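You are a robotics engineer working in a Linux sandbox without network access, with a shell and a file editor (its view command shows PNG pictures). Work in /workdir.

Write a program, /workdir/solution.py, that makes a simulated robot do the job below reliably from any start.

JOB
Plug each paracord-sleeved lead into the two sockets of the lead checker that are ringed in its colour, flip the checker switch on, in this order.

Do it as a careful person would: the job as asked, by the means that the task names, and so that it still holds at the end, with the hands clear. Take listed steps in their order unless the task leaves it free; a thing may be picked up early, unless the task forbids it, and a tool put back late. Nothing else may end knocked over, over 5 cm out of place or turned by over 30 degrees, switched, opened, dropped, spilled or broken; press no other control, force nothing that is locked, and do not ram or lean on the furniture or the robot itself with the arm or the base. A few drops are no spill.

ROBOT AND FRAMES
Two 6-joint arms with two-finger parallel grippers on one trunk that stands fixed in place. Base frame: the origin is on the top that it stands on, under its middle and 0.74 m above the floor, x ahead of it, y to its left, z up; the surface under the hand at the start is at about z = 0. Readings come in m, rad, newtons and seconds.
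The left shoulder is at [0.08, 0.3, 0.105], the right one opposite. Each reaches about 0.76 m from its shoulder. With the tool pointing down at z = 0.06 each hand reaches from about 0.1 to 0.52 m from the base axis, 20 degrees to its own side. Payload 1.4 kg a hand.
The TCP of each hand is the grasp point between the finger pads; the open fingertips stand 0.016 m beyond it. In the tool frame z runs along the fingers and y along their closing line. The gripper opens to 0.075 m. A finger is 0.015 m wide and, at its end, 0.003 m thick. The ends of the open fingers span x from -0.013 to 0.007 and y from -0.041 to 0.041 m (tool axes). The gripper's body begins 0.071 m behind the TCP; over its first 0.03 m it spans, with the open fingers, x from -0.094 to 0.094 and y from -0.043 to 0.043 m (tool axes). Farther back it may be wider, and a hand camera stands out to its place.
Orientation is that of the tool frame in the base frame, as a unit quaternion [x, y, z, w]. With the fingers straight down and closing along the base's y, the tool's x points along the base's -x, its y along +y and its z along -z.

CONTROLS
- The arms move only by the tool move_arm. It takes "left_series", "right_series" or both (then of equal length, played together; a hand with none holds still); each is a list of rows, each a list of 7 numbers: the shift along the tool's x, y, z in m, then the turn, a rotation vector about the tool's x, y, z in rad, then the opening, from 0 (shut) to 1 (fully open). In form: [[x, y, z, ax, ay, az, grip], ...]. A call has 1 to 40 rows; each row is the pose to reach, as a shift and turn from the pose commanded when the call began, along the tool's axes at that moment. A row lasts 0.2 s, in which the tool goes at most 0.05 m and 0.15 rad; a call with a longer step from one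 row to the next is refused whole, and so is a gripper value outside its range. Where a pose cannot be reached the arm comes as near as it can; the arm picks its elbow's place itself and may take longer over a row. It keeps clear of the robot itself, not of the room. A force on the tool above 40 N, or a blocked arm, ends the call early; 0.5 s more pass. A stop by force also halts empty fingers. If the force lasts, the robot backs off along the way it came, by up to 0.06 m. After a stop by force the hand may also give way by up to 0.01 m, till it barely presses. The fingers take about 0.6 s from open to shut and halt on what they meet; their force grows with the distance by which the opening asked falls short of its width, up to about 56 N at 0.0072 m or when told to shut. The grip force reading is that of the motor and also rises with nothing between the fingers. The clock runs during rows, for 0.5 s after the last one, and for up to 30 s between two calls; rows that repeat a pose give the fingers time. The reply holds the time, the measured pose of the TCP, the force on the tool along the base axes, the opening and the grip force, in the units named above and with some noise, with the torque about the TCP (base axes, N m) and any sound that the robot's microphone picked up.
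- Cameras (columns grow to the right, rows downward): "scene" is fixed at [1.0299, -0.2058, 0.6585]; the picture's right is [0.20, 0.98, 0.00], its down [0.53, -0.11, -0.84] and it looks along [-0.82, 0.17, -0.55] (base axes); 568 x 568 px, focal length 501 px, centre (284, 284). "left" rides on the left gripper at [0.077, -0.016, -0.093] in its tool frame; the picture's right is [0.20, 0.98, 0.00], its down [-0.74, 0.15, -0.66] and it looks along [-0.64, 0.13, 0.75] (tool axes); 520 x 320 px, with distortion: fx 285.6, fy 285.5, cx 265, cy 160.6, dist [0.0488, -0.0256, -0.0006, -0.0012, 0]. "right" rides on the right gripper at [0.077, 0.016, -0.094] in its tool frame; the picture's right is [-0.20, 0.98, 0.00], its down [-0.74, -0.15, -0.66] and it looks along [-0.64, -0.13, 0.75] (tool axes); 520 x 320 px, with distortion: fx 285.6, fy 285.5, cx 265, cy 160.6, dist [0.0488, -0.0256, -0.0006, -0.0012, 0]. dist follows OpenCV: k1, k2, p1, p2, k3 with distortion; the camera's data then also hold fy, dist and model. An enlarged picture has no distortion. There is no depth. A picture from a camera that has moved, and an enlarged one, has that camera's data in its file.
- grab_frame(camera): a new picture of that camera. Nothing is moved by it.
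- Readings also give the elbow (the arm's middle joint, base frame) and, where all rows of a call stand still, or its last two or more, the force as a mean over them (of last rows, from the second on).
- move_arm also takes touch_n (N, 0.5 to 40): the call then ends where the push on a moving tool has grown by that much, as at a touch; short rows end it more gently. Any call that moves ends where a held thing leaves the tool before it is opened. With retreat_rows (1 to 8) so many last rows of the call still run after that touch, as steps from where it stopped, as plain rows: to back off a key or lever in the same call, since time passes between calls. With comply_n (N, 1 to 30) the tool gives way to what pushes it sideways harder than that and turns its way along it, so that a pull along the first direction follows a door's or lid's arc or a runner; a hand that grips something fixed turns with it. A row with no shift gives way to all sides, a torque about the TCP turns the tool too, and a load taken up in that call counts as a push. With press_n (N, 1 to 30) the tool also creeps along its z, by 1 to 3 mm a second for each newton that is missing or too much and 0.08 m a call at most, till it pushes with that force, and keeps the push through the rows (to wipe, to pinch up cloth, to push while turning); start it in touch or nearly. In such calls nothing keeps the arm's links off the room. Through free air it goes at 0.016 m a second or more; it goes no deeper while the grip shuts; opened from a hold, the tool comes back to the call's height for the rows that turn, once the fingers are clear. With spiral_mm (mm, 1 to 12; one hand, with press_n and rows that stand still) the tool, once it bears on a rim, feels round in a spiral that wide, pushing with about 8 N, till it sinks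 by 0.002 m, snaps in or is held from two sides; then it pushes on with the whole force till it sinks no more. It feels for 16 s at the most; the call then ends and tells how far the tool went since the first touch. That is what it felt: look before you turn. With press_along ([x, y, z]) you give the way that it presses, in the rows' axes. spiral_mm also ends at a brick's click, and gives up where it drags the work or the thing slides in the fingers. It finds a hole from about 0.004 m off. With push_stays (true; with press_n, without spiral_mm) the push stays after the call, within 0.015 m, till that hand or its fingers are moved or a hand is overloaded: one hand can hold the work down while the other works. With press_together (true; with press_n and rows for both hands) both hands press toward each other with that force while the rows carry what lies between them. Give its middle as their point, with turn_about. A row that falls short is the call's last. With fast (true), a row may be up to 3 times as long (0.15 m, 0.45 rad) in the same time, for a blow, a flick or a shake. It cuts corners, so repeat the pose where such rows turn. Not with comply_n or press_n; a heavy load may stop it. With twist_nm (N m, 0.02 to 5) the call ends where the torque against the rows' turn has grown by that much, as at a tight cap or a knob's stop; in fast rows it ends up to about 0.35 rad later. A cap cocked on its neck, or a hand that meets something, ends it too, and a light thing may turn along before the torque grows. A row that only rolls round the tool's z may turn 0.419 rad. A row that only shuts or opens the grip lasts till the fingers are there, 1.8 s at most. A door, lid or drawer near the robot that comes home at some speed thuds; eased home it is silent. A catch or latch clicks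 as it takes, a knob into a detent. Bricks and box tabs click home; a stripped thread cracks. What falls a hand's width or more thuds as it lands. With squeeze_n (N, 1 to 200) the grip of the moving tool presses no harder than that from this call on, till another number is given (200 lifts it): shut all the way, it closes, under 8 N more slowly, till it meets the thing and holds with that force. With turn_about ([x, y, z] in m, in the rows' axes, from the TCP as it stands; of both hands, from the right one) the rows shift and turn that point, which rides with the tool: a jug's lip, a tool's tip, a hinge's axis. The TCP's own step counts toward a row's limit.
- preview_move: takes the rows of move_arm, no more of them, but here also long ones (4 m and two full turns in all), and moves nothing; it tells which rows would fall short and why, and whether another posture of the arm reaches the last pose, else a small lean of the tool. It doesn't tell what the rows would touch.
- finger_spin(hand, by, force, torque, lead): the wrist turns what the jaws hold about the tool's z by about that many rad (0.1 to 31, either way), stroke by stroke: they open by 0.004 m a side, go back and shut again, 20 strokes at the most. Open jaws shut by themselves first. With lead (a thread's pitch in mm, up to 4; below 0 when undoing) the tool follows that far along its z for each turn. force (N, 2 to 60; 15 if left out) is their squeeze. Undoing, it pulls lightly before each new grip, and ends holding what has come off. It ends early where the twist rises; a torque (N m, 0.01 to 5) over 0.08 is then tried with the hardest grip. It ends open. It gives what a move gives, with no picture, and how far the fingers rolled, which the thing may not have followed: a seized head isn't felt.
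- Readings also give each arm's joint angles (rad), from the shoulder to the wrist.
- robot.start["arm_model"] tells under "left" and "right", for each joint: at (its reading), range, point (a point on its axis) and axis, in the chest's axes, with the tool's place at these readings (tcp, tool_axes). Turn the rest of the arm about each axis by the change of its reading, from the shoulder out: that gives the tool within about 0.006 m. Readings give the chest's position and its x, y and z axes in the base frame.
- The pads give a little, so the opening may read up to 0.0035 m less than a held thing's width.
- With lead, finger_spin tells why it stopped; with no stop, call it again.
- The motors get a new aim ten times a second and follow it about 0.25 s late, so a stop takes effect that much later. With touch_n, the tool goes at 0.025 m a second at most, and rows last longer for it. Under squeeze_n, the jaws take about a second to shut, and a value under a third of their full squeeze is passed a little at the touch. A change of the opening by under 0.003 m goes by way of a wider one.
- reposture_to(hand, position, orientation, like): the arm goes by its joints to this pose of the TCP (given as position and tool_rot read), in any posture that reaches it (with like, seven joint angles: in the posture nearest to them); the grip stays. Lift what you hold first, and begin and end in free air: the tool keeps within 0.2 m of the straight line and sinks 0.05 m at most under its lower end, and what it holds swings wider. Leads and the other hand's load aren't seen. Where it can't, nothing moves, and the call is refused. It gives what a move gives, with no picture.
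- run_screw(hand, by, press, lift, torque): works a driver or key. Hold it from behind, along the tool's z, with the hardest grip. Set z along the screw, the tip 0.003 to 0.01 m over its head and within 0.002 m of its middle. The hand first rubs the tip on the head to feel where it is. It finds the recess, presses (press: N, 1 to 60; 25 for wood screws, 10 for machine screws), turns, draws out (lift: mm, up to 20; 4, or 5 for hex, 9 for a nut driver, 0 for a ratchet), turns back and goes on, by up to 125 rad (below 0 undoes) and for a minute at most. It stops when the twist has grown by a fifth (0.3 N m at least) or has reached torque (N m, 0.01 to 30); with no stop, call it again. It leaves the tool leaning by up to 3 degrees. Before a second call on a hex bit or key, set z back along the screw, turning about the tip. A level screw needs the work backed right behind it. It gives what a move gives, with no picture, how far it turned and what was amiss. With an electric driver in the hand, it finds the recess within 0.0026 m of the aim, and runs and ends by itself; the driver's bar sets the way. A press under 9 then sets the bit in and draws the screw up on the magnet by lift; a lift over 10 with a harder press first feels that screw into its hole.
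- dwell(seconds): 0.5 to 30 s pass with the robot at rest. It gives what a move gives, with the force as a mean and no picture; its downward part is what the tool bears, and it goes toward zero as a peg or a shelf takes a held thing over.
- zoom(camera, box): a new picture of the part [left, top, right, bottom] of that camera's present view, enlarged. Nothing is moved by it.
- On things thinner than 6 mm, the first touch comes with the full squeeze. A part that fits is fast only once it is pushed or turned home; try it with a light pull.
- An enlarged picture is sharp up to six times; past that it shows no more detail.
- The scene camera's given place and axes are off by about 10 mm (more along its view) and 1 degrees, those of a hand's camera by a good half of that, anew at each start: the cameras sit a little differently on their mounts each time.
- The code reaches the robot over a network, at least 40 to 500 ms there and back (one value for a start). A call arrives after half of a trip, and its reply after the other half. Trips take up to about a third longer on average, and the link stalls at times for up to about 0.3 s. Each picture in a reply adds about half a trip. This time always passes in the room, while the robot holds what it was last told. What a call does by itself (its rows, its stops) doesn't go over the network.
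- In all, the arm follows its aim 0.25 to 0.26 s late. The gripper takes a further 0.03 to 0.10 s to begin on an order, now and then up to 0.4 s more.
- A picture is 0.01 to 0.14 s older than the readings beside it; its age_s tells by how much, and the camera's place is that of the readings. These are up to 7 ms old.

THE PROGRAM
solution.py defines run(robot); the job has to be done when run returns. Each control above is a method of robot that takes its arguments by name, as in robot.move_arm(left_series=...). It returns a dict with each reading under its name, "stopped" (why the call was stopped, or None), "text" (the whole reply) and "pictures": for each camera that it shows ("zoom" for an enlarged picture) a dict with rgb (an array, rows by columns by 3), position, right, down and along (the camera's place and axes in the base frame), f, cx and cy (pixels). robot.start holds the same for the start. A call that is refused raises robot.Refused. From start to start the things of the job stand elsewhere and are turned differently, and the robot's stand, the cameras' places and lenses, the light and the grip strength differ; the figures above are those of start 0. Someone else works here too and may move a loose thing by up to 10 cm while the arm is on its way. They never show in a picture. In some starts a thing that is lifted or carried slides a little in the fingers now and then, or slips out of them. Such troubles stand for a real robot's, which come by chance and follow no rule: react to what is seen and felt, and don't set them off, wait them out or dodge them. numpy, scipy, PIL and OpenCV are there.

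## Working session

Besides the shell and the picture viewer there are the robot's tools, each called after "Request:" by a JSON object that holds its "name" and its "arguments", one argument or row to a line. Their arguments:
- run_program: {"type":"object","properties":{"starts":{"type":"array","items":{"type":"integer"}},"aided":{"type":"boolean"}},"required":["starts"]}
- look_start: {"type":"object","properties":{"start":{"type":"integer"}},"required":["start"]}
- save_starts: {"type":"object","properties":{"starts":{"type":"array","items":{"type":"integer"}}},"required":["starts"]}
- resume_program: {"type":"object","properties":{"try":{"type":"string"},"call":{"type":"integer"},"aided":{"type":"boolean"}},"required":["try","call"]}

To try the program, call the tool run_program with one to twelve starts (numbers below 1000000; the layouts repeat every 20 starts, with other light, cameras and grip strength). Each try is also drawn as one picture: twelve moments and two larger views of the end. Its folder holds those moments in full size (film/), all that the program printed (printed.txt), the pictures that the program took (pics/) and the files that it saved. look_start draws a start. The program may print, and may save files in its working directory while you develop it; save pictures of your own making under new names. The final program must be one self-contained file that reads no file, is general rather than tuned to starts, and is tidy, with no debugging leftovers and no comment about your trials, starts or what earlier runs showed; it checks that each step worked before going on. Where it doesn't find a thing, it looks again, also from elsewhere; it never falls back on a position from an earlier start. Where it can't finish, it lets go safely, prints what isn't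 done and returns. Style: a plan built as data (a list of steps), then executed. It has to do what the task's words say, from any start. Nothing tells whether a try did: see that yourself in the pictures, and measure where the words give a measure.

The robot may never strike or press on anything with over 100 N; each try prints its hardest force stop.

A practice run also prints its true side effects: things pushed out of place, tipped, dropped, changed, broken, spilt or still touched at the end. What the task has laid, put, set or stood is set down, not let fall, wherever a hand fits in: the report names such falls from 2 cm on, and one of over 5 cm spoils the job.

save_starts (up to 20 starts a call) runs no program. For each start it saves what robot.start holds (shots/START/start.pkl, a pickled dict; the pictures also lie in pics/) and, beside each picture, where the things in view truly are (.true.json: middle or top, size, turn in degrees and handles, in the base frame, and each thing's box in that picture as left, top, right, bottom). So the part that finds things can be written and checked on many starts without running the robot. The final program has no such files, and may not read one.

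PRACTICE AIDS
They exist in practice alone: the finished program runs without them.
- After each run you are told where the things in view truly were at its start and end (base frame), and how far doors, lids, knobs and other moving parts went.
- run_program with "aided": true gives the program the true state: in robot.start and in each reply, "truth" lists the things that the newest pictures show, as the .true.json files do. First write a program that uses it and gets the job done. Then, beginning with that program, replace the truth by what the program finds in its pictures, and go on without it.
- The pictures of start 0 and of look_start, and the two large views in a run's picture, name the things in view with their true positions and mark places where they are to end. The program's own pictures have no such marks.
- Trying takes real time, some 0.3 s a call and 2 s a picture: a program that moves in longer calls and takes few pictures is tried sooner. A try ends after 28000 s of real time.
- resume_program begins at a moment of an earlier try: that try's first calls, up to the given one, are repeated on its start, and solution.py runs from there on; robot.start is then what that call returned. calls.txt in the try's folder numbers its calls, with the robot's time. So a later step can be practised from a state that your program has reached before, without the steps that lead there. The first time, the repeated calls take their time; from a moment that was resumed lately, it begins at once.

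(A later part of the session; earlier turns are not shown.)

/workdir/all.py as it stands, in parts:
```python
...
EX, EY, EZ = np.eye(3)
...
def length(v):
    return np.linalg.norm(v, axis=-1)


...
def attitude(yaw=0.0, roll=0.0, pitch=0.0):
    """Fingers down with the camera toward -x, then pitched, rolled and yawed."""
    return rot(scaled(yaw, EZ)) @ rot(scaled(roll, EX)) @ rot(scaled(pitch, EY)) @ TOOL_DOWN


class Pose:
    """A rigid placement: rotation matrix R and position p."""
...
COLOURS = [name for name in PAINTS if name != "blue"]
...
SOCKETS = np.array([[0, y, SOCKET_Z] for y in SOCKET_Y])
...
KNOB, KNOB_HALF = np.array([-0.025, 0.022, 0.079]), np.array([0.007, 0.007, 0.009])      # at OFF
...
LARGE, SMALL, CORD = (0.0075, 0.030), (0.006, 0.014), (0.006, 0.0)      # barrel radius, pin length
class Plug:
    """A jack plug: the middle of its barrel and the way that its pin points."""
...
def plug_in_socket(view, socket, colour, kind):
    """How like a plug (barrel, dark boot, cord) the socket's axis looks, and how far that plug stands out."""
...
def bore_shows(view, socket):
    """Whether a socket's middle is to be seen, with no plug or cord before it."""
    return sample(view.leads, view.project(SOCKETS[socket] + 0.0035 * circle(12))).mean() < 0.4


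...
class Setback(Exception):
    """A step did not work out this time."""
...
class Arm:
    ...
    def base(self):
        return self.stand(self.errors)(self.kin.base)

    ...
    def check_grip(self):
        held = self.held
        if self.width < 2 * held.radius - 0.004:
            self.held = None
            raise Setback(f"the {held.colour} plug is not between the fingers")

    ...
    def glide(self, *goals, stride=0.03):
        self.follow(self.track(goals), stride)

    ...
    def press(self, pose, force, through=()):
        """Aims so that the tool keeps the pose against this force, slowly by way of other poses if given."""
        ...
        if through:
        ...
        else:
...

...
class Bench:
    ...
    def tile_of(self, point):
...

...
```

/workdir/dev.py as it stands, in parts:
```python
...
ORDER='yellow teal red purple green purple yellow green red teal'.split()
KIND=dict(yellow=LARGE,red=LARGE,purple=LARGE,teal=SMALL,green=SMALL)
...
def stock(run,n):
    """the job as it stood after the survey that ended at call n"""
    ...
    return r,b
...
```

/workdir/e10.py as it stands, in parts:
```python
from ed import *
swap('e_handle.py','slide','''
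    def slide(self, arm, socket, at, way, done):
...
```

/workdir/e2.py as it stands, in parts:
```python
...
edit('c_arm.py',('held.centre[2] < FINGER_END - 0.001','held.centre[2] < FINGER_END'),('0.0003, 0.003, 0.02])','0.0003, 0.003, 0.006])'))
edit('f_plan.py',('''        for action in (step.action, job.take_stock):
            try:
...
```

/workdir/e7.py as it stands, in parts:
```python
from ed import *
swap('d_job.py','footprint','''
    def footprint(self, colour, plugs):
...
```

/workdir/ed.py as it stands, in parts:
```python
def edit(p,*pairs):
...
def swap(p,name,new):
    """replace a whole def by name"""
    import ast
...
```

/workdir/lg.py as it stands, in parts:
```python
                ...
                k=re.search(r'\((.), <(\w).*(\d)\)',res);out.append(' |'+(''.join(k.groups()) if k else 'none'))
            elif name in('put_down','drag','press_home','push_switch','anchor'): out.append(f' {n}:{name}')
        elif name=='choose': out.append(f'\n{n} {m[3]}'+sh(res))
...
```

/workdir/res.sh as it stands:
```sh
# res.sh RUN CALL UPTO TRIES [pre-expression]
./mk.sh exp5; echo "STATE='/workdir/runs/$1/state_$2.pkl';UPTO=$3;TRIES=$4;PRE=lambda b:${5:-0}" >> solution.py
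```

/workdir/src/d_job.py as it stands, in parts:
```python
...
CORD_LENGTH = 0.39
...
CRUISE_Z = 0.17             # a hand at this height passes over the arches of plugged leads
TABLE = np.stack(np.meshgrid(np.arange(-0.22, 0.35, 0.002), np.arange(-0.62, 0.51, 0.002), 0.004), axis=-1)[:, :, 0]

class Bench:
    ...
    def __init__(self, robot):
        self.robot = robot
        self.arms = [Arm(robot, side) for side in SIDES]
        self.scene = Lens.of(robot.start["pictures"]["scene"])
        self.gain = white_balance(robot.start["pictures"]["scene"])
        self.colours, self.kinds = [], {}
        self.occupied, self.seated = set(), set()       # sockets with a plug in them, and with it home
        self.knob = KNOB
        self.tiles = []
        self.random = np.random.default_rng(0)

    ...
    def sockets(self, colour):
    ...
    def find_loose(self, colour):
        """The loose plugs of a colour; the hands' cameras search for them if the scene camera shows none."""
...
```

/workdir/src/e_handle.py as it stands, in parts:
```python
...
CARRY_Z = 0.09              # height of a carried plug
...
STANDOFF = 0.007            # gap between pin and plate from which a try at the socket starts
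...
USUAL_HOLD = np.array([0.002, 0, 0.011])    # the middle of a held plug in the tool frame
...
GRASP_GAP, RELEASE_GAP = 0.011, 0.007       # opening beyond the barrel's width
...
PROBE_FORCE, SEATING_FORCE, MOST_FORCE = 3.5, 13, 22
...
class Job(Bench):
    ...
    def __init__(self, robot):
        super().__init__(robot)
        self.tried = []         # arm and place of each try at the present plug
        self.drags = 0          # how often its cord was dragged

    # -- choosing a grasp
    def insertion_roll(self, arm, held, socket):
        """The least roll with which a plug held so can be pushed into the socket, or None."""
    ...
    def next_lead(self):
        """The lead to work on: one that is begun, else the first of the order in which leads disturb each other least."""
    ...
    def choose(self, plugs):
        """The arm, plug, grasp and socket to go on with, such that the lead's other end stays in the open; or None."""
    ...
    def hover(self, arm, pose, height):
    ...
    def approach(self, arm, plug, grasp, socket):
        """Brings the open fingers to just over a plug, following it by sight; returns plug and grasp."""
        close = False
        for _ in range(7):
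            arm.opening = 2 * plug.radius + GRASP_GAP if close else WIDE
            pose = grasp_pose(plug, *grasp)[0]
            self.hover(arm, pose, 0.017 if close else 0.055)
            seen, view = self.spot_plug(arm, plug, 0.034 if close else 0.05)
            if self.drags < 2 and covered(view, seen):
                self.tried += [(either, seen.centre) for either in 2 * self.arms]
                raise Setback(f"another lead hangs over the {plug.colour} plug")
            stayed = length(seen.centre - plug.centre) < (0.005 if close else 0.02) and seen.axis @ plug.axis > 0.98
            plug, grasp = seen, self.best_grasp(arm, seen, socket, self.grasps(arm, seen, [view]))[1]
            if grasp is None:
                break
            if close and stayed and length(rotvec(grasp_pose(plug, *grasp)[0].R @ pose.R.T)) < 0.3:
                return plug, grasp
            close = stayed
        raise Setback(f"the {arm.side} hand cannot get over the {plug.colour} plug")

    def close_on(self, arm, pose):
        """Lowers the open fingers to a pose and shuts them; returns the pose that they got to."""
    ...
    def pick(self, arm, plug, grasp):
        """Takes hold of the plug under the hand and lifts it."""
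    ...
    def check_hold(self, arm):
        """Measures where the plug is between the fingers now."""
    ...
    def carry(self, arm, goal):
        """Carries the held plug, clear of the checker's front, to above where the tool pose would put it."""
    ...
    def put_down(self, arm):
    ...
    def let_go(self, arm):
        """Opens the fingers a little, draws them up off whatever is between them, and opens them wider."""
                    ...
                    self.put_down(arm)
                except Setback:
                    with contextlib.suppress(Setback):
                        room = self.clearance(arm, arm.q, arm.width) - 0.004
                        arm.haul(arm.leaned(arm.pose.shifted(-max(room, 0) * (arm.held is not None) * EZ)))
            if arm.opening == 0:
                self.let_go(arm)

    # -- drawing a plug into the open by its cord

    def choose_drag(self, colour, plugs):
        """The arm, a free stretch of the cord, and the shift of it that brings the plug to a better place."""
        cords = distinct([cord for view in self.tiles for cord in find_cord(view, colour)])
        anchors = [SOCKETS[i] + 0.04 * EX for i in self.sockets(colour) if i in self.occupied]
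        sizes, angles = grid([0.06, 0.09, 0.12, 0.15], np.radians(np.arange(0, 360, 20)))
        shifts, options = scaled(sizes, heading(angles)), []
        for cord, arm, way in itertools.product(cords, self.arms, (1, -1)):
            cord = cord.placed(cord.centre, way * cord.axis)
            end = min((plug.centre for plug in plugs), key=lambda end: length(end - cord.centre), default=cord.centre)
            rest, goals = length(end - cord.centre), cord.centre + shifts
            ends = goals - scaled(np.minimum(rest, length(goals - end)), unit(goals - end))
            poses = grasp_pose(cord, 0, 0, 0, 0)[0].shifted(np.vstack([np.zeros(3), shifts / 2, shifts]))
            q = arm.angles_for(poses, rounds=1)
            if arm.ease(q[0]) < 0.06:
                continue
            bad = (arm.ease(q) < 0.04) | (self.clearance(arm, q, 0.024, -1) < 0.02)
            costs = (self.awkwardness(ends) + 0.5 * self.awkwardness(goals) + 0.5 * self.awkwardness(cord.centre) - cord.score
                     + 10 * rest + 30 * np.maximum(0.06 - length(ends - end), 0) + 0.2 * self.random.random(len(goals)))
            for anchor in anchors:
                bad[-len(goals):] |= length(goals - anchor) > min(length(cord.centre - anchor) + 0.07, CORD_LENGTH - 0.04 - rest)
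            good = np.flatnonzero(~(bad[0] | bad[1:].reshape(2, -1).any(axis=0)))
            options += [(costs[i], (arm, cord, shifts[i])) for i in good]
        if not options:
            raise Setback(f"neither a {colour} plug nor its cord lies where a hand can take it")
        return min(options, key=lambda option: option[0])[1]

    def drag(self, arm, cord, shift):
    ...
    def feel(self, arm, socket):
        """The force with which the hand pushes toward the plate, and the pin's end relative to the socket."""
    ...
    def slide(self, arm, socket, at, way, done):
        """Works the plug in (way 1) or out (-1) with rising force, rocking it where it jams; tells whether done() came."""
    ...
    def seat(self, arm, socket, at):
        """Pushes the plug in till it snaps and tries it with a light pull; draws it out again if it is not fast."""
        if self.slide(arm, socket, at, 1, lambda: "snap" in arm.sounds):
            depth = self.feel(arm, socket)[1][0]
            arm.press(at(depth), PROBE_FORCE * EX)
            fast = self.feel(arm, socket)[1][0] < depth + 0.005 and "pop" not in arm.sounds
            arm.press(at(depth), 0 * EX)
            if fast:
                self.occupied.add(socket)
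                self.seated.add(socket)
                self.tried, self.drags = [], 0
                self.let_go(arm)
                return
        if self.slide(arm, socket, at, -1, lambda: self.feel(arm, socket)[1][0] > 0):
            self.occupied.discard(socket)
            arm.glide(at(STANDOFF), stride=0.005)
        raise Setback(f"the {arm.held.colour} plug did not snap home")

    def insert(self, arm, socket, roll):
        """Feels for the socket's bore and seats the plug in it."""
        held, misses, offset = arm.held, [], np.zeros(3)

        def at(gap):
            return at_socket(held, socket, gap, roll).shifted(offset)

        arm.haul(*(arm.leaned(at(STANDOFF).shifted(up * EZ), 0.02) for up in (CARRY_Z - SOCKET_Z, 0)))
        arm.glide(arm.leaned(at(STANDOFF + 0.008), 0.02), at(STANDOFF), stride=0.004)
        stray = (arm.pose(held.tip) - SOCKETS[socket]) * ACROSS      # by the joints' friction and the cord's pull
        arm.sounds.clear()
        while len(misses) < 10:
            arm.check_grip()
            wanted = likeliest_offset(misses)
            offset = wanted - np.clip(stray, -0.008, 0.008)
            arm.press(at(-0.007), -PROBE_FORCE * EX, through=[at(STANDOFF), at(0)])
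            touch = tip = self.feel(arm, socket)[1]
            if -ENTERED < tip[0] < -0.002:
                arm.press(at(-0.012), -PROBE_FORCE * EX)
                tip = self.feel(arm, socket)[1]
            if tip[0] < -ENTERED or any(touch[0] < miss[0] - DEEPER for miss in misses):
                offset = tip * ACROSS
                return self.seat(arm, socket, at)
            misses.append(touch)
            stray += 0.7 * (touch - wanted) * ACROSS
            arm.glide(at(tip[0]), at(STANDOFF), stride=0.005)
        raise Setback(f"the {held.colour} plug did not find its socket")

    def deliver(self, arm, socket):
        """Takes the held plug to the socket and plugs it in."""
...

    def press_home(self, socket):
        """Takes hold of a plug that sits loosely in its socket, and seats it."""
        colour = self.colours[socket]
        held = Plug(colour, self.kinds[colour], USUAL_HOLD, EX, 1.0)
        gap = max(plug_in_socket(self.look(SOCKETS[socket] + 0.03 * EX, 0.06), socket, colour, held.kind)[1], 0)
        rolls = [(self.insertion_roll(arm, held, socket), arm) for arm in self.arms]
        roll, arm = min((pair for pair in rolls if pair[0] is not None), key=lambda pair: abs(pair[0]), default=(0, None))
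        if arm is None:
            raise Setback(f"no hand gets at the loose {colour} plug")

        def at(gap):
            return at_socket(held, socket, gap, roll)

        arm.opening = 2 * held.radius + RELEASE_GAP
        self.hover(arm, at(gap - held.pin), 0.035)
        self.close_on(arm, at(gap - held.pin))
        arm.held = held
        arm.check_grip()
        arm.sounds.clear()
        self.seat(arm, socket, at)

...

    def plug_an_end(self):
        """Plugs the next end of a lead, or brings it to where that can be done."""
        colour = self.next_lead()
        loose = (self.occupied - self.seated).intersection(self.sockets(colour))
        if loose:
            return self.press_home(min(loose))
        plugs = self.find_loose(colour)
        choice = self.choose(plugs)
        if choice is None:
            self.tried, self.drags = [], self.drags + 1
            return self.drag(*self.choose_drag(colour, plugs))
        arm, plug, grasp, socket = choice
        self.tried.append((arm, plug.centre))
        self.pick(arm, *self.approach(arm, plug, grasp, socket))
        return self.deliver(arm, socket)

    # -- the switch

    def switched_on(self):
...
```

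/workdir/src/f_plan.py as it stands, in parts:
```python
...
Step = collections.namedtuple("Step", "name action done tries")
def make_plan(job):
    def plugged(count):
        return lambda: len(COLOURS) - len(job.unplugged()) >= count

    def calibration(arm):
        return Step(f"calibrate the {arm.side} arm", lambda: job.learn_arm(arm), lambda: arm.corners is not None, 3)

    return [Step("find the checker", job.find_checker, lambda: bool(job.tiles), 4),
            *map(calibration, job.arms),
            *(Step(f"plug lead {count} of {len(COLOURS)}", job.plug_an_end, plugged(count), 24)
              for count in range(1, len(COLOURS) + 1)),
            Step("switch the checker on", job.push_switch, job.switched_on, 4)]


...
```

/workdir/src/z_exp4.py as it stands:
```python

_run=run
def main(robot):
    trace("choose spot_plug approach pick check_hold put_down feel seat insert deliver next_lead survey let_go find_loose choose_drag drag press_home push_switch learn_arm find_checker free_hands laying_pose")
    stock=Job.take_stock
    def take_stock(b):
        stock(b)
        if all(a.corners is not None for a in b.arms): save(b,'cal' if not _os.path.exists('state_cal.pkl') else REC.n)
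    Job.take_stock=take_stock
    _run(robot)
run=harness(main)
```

View /workdir/v/a.jpg

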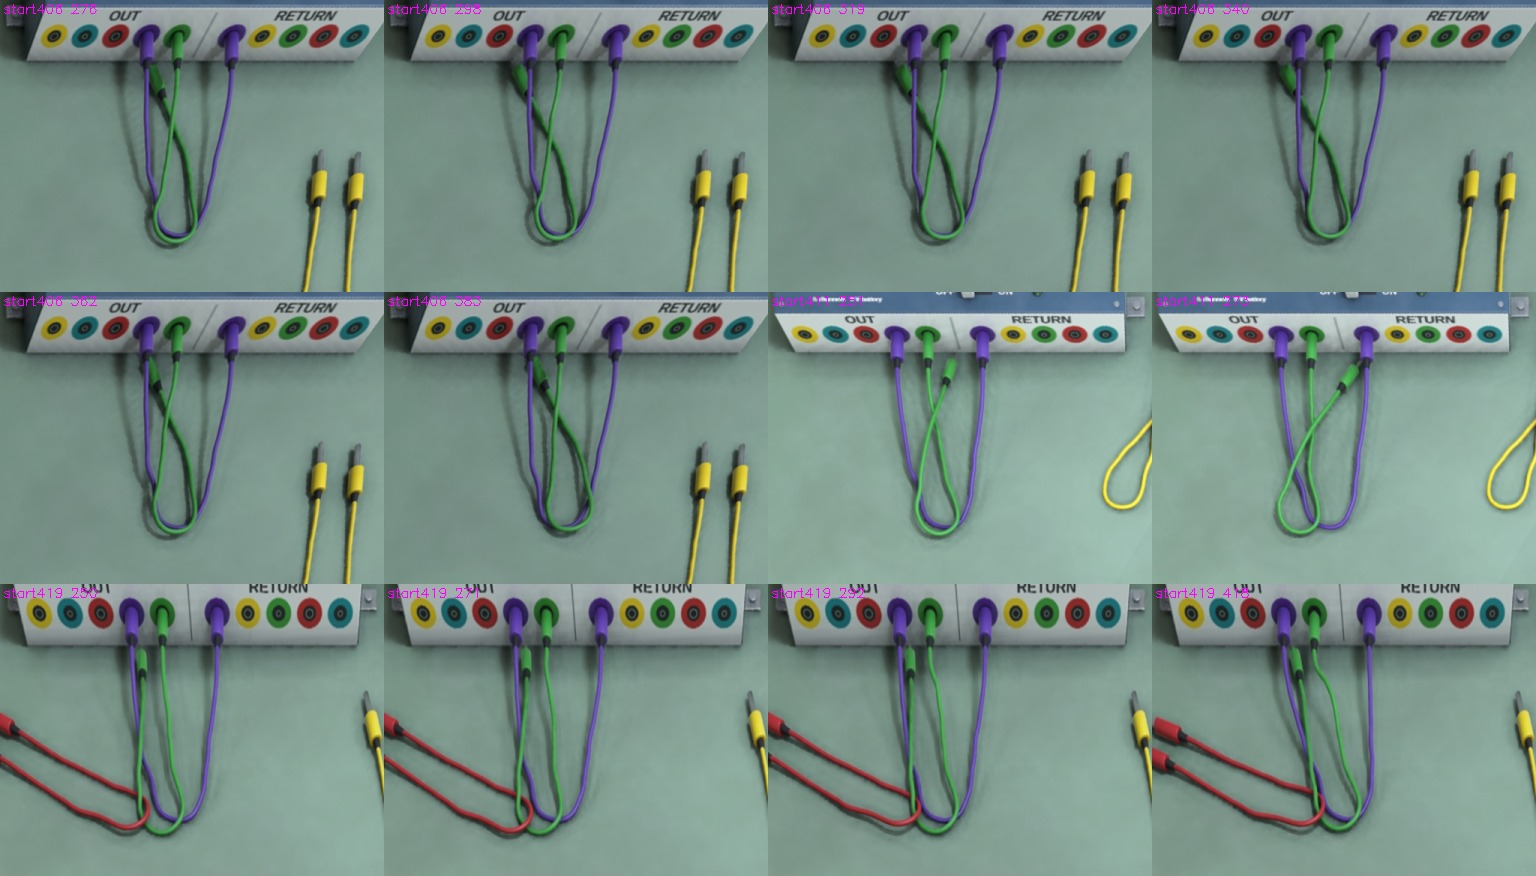

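```bash
cd /workdir; cat > t67.py <<'E'
from dev import *
import collections
R=[]
for d in sorted(glob.glob('runs/01[469]_*')):
    run=d.split('/')[-1];have=sorted(int(f.split('_')[-1][:-4]) for f in glob.glob(f'runs/{run}/state_[0-9]*.pkl'));G=collections.defaultdict(list)
    for n in have[:16]:
        r,b=stock(run,n)
        for s in b.occupied:
            c=b.colours[s];sc,g=plug_in_socket(b.tile_of(SOCKETS[s]),s,c,b.kinds[c]);G[s].append((n,sc,g*1000))
    for s,v in G.items():
        v=np.array(v);R.append((run,s,v))
pickle.dump(R,open('gaps.pkl','wb'))
for kind in (LARGE,SMALL):
    a=np.concatenate([v for r,s,v in R if KIND[ORDER[s]]==kind]);print(kind,len(a),'score',np.percentile(a[:,1],[0,1,5,50]),'gap',np.percentile(a[a[:,1]>.85,2],[0,1,5,50,95,99,100]))
for r,s,v in R:
    if (v[:,2]-v[0,2]).max()>0.9 or v[:,1].min()<0.85: print(r,s,' '.join('%.1f%s'%(g,'?' if sc<.85 else '') for n,sc,g in v))
E
time python3 t67.py
```

```text
(0.0075, 0.03) 1389 score [0.91 0.96 0.97 0.99] gap [-4.   -4.   -2.75 -0.75  0.5   1.25  1.25]
(0.006, 0.014) 678 score [0.67 0.67 0.97 0.99] gap [-4.   -2.75 -2.   -0.5   1.    1.58  3.25]
014_start163 6 -1.8 -0.8 -0.8 -0.8 -0.8 -0.8 -0.8 -0.8 -0.8 -0.8 -0.8
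014_start163 0 -1.8 -0.8 -0.8 -0.8 -0.8 -0.8 -0.8 -0.8 -0.8 -0.8
014_start202 5 -1.0 -1.0 -1.0 -0.2 -0.2 0.0 0.0 0.0 0.0 0.0 0.0 0.0 0.0 0.0 0.0 0.0
014_start202 4 -0.2 0.0 0.0 0.0 0.0 0.8 0.0 0.0 0.0 0.0 0.0 0.0 0.0 0.0
014_start202 7 -0.8 0.3 0.3 0.3 0.3 0.3 0.3 0.3 0.3 0.3 0.3 1.2 0.3
014_start202 6 -0.8 0.3 0.3 0.3 0.3 0.3 0.3 0.3 0.3 0.3 0.3 0.3
014_start202 9 2.0? 2.0? 2.0? 2.5? 2.0? 2.5? 2.5? 2.0?
014_start203 6 -2.0 -1.0 -1.0 -1.0 -1.0 -1.0 -1.0 -1.0 -1.0 -1.0 -1.0
014_start203 3 -2.3 -1.8 -1.8 -1.8 -1.8 -1.8 -1.0 -1.8
014_start207 5 -0.8 -0.2 -0.2 -0.2 -0.2 -0.2 -0.2 -0.2 -0.2 0.3 -0.2 -0.2 -0.2 -0.2
014_start207 7 0.3 -0.8 0.3 1.5 1.2 1.2 1.2 1.2 1.2 1.2 1.2
014_start208 5 -2.3 -2.3 -1.2 -1.2 -1.2 -1.2 -1.2 -1.2 -1.2 -1.2 -1.2 -1.2 -1.2 -1.2 -1.2 -1.2
014_start208 3 -2.8 -2.8 -2.8 -2.8 -2.8 -2.8 -2.8 -2.8 -2.8 -2.8 -2.8 -2.8 -1.8 -2.8 -1.8
014_start208 4 -2.3 -2.0 -1.2 -1.2 -1.2 -2.0 -2.0 -1.2 -1.2 -0.8 -1.2 -1.2 -1.2 0.3
014_start208 7 -2.3 -2.3 -2.3 -2.3 -2.3 -2.3 -2.3 0.3 -0.8 0.0 -0.8 -0.8 -0.8
014_start211 5 -4.0 -3.0 -3.0 -3.0 -3.0 -3.0 -3.0 -3.0 -3.0 -3.0 -3.0
014_start211 7 -4.0 -4.0 -2.5 -2.5 -2.5 -2.5 -2.5 -2.5
014_start216 5 -1.2 -0.8 -0.8 -0.8 -0.8 -0.8 -0.8 -0.2 -0.2 -0.2 -0.2 -0.2
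014_start218 4 -2.3 -1.2 -1.2 -1.2 -1.2 -1.2 -1.2 -1.2 -1.2
014_start223 6 -0.8 -0.8 0.3 0.3 0.3 0.3 0.3 0.3 0.3 0.3 0.3
014_start223 2 -0.8 0.3 0.3 0.3 0.3
016_start300 2 -1.2 -1.2 -1.2 -0.2 -0.2
016_start302 5 -2.8 -2.8 -1.8 -1.8 -1.8 -1.8 -1.5 -1.5 -1.5 -1.5 -1.5
016_start302 3 -3.0 -3.0 -2.0 -2.0 -2.0 -2.0 -2.0 -2.0 -2.0 -2.0
016_start302 4 -1.5 -1.5 -1.5 -1.5 -1.0 -0.2 -0.2 -0.2 -0.2
016_start302 6 -2.3 -1.2 -1.2 -1.2 -1.2 -1.2 -1.2
016_start302 0 -2.3 -1.2 -2.3 -1.0 -1.0 -1.0
016_start305 5 -1.8 -1.8 -0.8 -0.8 -0.8 -0.8 -0.8 -0.8 -0.8 -0.8 -0.8 -0.8 -0.8
016_start309 5 -1.8 -1.8 -1.8 -1.0 -1.0 -1.0 -1.0 -1.0 -1.0 -1.0 -0.8 -1.0
016_start309 6 0.0 0.8 0.8 0.8 1.2 0.8 0.8 0.8 1.2 1.2
016_start310 5 -1.0 -1.0 -1.0 -1.0 -1.0 -1.0 -1.0 -1.0 -1.0 -1.0 0.0
016_start310 2 -1.8 -1.8 -1.8 -0.8 -0.8
016_start312 3 -2.3 -2.3 -1.2 -1.2 -1.2 -1.2 -1.2 -1.2 -1.2 -1.2 -1.2
016_start312 0 -1.8 -1.8 -0.8 -0.5 -0.5 -0.5 -0.5 -0.5
016_start312 4 -1.2 -0.2 -0.2 -0.2 -0.2 -0.2 -0.2
016_start313 5 -2.3 -2.3 -2.3 -1.2 -1.2 -1.2 -1.2 -1.2 -1.2 -1.2 -1.2
016_start313 7 -1.5 -1.5 -0.5 -0.5 -0.5 -0.5 -0.5 -0.5
016_start313 6 -2.5 -1.5 -1.5 -1.2 -1.5 -1.5 -1.5
016_start322 4 -0.2 -0.2 -0.2 -0.2 -0.2 -0.2 -0.2 0.8 0.8
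016_start322 0 0.0 0.0 0.0 0.3 1.0 1.0
019_start404 7 0.0 1.0 1.0 1.0 1.0 1.0 1.0 1.0 1.0
019_start404 6 -0.2 0.8 0.8 0.3 0.3 0.8 0.3
019_start404 0 -0.2 0.8 0.8 0.8 0.8 0.8
019_start406 4 -1.0 0.3 0.3 0.3 0.3 1.7 1.7 1.2 1.2 1.2 1.2 1.2
019_start414 3 -0.8 -0.8 -0.8 -0.8 -0.8 -0.8 -0.8 0.3 0.3 0.3 0.3 0.3 0.3 0.3 0.3
019_start414 7 -1.5 -1.5 -1.5 -1.5 -1.5 -0.2 -0.2 -0.2 -0.2 -0.2 -0.2 -0.2
019_start414 6 -2.3 -2.0 -1.2 -1.2 -1.2 -1.2 -1.2 -1.2 -1.2
019_start417 5 -2.0 -1.0 -1.0 -1.0 -1.0 -1.0 -1.0 -1.0 -1.0 -1.0 -1.0 -1.0 -1.0 -1.0
019_start417 3 -2.0 -1.8 -1.8 -1.8 -1.8 -1.8 -1.8 -1.8 -1.8 -1.0 -1.0 -1.0 -1.0
019_start417 7 -0.2 1.7 0.8 0.8 0.8 0.8 0.8 0.8 0.8
019_start419 5 -2.0 -2.0 -2.0 -2.0 -2.0 -2.0 -1.8 -1.8 -1.8 -1.8 -0.8 -1.8 -0.8 -0.8 -0.8 -0.8
019_start419 4 -1.2 -1.2 1.0 1.0 1.0 1.0 2.3 2.3 2.3 3.2 -1.2 -1.2 -1.2
real	1m55.804s
user	1m45.409s
sys	0m3.904s
```

```bash
cd /workdir; cat > e12.py <<'E'
from ed import *
edit('d_job.py',
('np.arange(-0.22, 0.35, 0.002)','np.arange(-0.22, 0.325, 0.002)'),
('''        self.knob = KNOB
''','''        self.stand_outs = {}                            # how far each plug seemed to stand out when it was seated
        self.knob = KNOB
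'''),
('''                self.occupied.add(socket)
            elif score < 0.62 and bore_shows(view, socket):
                self.occupied.discard(socket)
            if socket not in self.occupied or score > 0.85 and gap > 0.18 * self.kinds[colour][1]:
                self.seated.discard(socket)
''','''                self.occupied.add(socket)
                if gap > self.stand_outs.setdefault(socket, min(gap, 0.003)) + 0.0021:
                    self.seated.discard(socket)
            elif score < 0.62 and bore_shows(view, socket):
                self.occupied.discard(socket)
                self.seated.discard(socket)
'''))
edit('e_handle.py',
('''        self.tried = []         # arm and place of each try at the present plug
        self.drags = 0          # how often its cord was dragged
''','''        self.tried = []                         # arm and place of each try at the present plug
        self.drags = collections.Counter()      # how often each lead was drawn to another place
'''),
('if self.drags < 2 and covered','if self.drags[plug.colour] < 2 and covered'),
('    # -- drawing a plug into the open by its cord\n','    # -- drawing a loose lead into the open by its cord\n'),
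('''        anchors = [SOCKETS[i] + 0.04 * EX for i in self.sockets(colour) if i in self.occupied]
''',''),
('''            for anchor in anchors:
                bad[-len(goals):] |= length(goals - anchor) > min(length(cord.centre - anchor) + 0.07, CORD_LENGTH - 0.04 - rest)
''',''),
('''                return self.seat(arm, socket, at)
''','''                return self.seat(arm, socket, at, lambda: "snap" in arm.sounds)
'''))
swap('e_handle.py','seat','''
    def draw_out(self, arm, socket, at):
        self.seated.discard(socket)
        if not self.slide(arm, socket, at, -1, lambda: self.feel(arm, socket)[1][0] > 0):
            raise Setback(f"the {arm.held.colour} plug sticks in its socket")
        self.occupied.discard(socket)
        arm.glide(at(STANDOFF), stride=0.005)

    def seat(self, arm, socket, at, home):
        """Pushes the plug in till home() and tries it with a light pull; draws it out again if it is not fast."""
        if self.slide(arm, socket, at, 1, home):
            depth = self.feel(arm, socket)[1][0]
            arm.press(at(depth), PROBE_FORCE * EX)
            fast = self.feel(arm, socket)[1][0] < depth + 0.005 and "pop" not in arm.sounds
            arm.press(at(depth), 0 * EX)
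            if fast:
                self.occupied.add(socket)
                self.seated.add(socket)
                self.stand_outs.pop(socket, None)
                self.tried = []
                self.let_go(arm)
                return
        self.draw_out(arm, socket, at)
        raise Setback(f"the {arm.held.colour} plug did not snap home")
''')
swap('e_handle.py','press_home','''
    # -- plugs that are in their sockets already

    def grip_in_socket(self, socket):
        """Takes hold of the plug in a socket; returns the arm, and its pose as a function of the pin's depth."""
        colour = self.colours[socket]
        held = Plug(colour, self.kinds[colour], USUAL_HOLD, EX, 1.0)
        stand_out = max(plug_in_socket(self.tile_of(SOCKETS[socket]), socket, colour, held.kind)[1], 0)
        for arm in sorted(self.arms, key=lambda arm: length(arm.base - SOCKETS[socket])):
            roll = self.insertion_roll(arm, held, socket)
            if roll is not None:
                at = functools.partial(at_socket, held, socket, rolls=roll)
                arm.opening = 2 * held.radius + GRASP_GAP
                self.hover(arm, at(stand_out - held.pin), 0.035)
                self.close_on(arm, at(stand_out - held.pin))
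                arm.held = held
                arm.check_grip()
                arm.sounds.clear()
                return arm, at
        raise Setback(f"no hand gets at the {colour} plug in its socket")

    def press_home(self, socket):
        """Seats a plug that has been pulled part of the way out; one that is still latched gives no snap."""
        arm, at = self.grip_in_socket(socket)
        self.seat(arm, socket, at, lambda: "snap" in arm.sounds or self.feel(arm, socket)[0] > SEATING_FORCE + 3)

    def start_over(self, socket):
        """Unplugs a lead whose other end cannot be taken, and draws it out to the side."""
        arm, at = self.grip_in_socket(socket)
        self.draw_out(arm, socket, at)
        self.check_hold(arm)
        side = np.sign(arm.base[1])
        self.carry(arm, Pose(attitude(-0.5 * side), [0.16, 0.42 * side, CARRY_Z]))
        self.put_down(arm)

    # -- one end after the other
''')
swap('e_handle.py','plug_an_end','''
    def plug_an_end(self):
        """Plugs the next end of a lead, or brings it to where that can be done."""
        colour = self.next_lead()
        filled = self.occupied.intersection(self.sockets(colour))
        if filled - self.seated:
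            return self.press_home(min(filled - self.seated))
        plugs = self.find_loose(colour)
        choice = self.choose(plugs)
        if choice is None:
            self.tried = []
            self.drags[colour] += 1
            return self.start_over(min(filled)) if filled else self.drag(*self.choose_drag(colour, plugs))
        arm, plug, grasp, socket = choice
        self.tried.append((arm, plug.centre))
        self.pick(arm, *self.approach(arm, plug, grasp, socket))
        return self.deliver(arm, socket)
''')
edit('f_plan.py',('''job.switched_on, 4)]''','''job.switched_on, 4),
            Step("see that every plug is still home", job.plug_an_end, plugged(len(COLOURS)), 4)]'''))
E
python3 e12.py; sed -i 's/ unplug / start_over /' src/z_exp[56].py; sed -i 's/press_home push/press_home start_over push/' src/z_exp4.py; sed -i "s/'press_home','push_switch'/'press_home','start_over','push_switch'/" lg.py; sh res.sh 019_start406 276 5 6; python3 undef.py
```

```text
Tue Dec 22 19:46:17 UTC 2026
UNDEFINED REC run 1948
UNDEFINED REC save 1955
UNDEFINED REC g 1995
UNDEFINED REC take_stock 2013
unused globals {'_os', 'run'}
unused attrs {'last', 'truth'} []
```

Request:
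{"name": "resume_program", "arguments": {
  "try": "019_start406",
  "call": 276
}}

```text
start 406: the program ran to its end; ended at 413 s after 4 calls; force stops 0; side effects: none; picture: runs/020_start406/film.png
truly, at the start (base frame, m): yellow lead middle [0.527, 0.129, 0.003]; yellow plug middle [0.397, 0.116, 0.008], turned 86.0 degrees; yellow plug middle [0.4, 0.16, 0.008], turned 86.0 degrees; teal lead middle [0.391, 0.304, 0.003]; teal plug middle [0.269, 0.289, 0.006], turned 87.0 degrees; teal plug middle [0.271, 0.332, 0.006], turned 87.0 degrees; red lead middle [0.304, -0.363, 0.003]; red plug middle [0.186, -0.419, 0.008], turned 106.0 degrees; red plug middle [0.174, -0.377, 0.008], turned 106.0 degrees; purple lead middle [0.579, -0.031, 0.002]; purple plug middle [0.516, -0.146, 0.007], turned 141.0 degrees; purple plug middle [0.482, -0.118, 0.007], turned 141.0 degrees; green lead middle [0.434, -0.238, 0.003]; green plug middle [0.311, -0.248, 0.006], turned 105.0 degrees; checker switch middle [0.225, -0.013, 0.079], slid to 0.0 (shut 0.0, open 0.018); middle gear middle [0.265, 0.585, 0.011], turned 90.0 degrees
truly, at the end (base frame, m): yellow lead middle [0.527, 0.129, 0.003]; yellow plug middle [0.397, 0.116, 0.008], turned 86.0 degrees; yellow plug middle [0.4, 0.16, 0.008], turned 86.0 degrees; teal lead middle [0.391, 0.304, 0.003]; teal plug middle [0.269, 0.289, 0.006], turned 87.0 degrees; teal plug middle [0.271, 0.332, 0.006], turned 87.0 degrees; red lead middle [0.304, -0.363, 0.003]; red plug middle [0.186, -0.419, 0.008], turned 106.0 degrees; red plug middle [0.174, -0.377, 0.008], turned 106.0 degrees; purple lead middle [0.382, -0.052, 0.018]; purple plug middle [0.255, -0.103, 0.034], turned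 90.0 degrees; purple plug middle [0.255, -0.003, 0.034], turned 90.0 degrees; green lead middle [0.386, -0.059, 0.013]; green plug middle [0.263, -0.067, 0.034], turned 90.0 degrees; green plug middle [0.275, -0.079, 0.006], turned 113.0 degrees; checker switch middle [0.225, -0.013, 0.079], slid to 0.0 (shut 0.0, open 0.018)
truly, parts that move: checker switch slides from 0 (shut) to 18 (open) mm: 0 at the start, 0 to 0 on the way, 0 at the end
CRASH
```

```bash
cd /workdir; python3 lg.py '020_*' 0 400 | cut -c1-700; python3 top.py 2 0.6 020_start406:cal 0-400
```

```text
020_start406: |4 survey() occ [] seated 3 knob 22.5
4 t0  None {Traceback (most recent call last): } { File "solution.py", line 1951, in run } { try: main(REC) } { ~~~~^^^^^ } { File "solution.py", line 2019, in main } { t=execute(step._replace(tries=TRIES),b) } { File "solution.py", line 1903, in execute } { trouble = attempt(step.action, 1) or trouble } { ~~~~~~~^^^^^^^^^^^^^^^^ } { File "solution.py", line 1890, in attempt } { action() } { ~~~~~~^^ } { File "solution.py", line 1830, in plug_an_end } { self.drags[colour] += 1 } { ~~~~~~~~~~^^^^^^^^ } {TypeError: 'int' object is not subscriptable } { } real 4
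```

View /workdir/v/a.jpg

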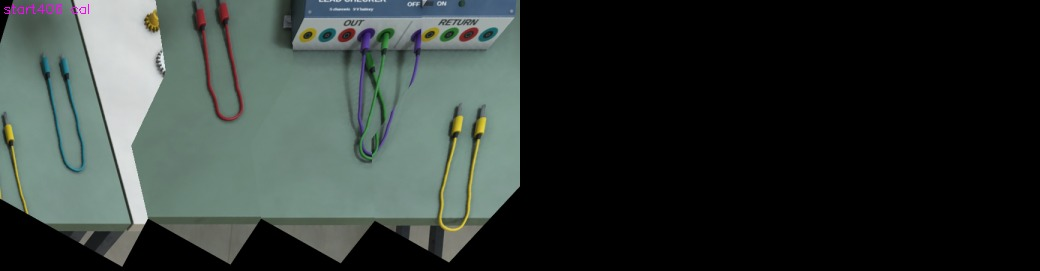

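```bash
cd /workdir && ls && wc -l src/*.py && cat mk.sh res.sh && cat src/f_plan.py
```

```text
all.py
cal.pkl
dev.py
e1.py
e10.py
e11.py
e12.py
e2.py
e3.py
e4.py
e5.py
e6.py
e7.py
e8.py
e9.py
ed.py
fe.sh
gaps.pkl
lg.py
lin.pkl
mk.sh
mont.py
near.py
old
pics
pm.py
pv.py
reg.pkl
res.sh
runs
shots
solution.py
src
start0
t1.py
t10.py
t11.py
t12.py
t13.py
t14.py
t15.py
t16.py
t17.py
t18.py
t19.py
t2.py
t20.py
t21.py
t22.py
t23.py
t24.py
t3.py
t30.py
t31.py
t32.py
t33.py
t34.py
t35.py
t36.py
t37.py
t38.py
t39.py
t4.py
t40.py
t41.py
t42.py
t43.py
t44.py
t5.py
t50.py
t51.py
t52.py
t53.py
t54.py
t55.py
t6.py
t60.py
t61.py
t62.py
t63.py
t64.py
t65.py
t66.py
t67.py
t7.py
t8.py
t9.py
tile.py
top.py
undef.py
v
   185 src/a_base.py
   509 src/b_vision.py
   378 src/c_arm.py
   288 src/d_job.py
   503 src/e_handle.py
    55 src/f_plan.py
    87 src/y_dev.py
     6 src/z_exp1.py
    37 src/z_exp2.py
    38 src/z_exp3.py
    11 src/z_exp4.py
    17 src/z_exp5.py
    18 src/z_exp6.py
  2132 total
#!/bin/bash
cd /workdir; cat src/[a-w]_*.py > solution.py
if [ -n "$1" ]; then cat src/y_dev.py src/z_$1.py >> solution.py; fi
python3 -c "import ast;ast.parse(open('solution.py').read())"; date
# res.sh RUN CALL UPTO TRIES [pre-expression]
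./mk.sh exp5; echo "STATE='/workdir/runs/$1/state_$2.pkl';UPTO=$3;TRIES=$4;PRE=lambda b:${5:-0}" >> solution.py


# ---------------------------------------------------------------- the plan

Step = collections.namedtuple("Step", "name action done tries")


def make_plan(job):
    def plugged(count):
        return lambda: len(COLOURS) - len(job.unplugged()) >= count

    def calibration(arm):
        return Step(f"calibrate the {arm.side} arm", lambda: job.learn_arm(arm), lambda: arm.corners is not None, 3)

    return [Step("find the checker", job.find_checker, lambda: bool(job.tiles), 4),
            *map(calibration, job.arms),
            *(Step(f"plug lead {count} of {len(COLOURS)}", job.plug_an_end, plugged(count), 24)
              for count in range(1, len(COLOURS) + 1)),
            Step("switch the checker on", job.push_switch, job.switched_on, 4),
            Step("see that every plug is still home", job.plug_an_end, plugged(len(COLOURS)), 4)]


def attempt(action, tries):
    """Runs an action till it gets through; returns None then, else what went wrong last."""
    for _ in range(tries):
        try:
            action()
            return None
        except Setback as setback:
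            trouble = str(setback)
    return trouble


def execute(step, job):
    """Tries a step till its check passes; returns None then, else what went wrong last."""
    trouble = "its check failed"
    for _ in range(step.tries):
        if step.done():
            break
        trouble = attempt(step.action, 1) or trouble
        trouble = attempt(job.take_stock, 3) or trouble
    return None if step.done() else trouble


def run(robot):
    job = Job(robot)
    plan = make_plan(job)
    for index, step in enumerate(plan):
        trouble = execute(step, job)
        if trouble:
            print(f"Could not {step.name}: {trouble}.")
            print("Not done:", "; ".join(step.name for step in plan[index:]) + ".")
            print("Leads not plugged:", ", ".join(job.unplugged()) or "none")
            return
    print("All leads are plugged and the checker is on.")
```

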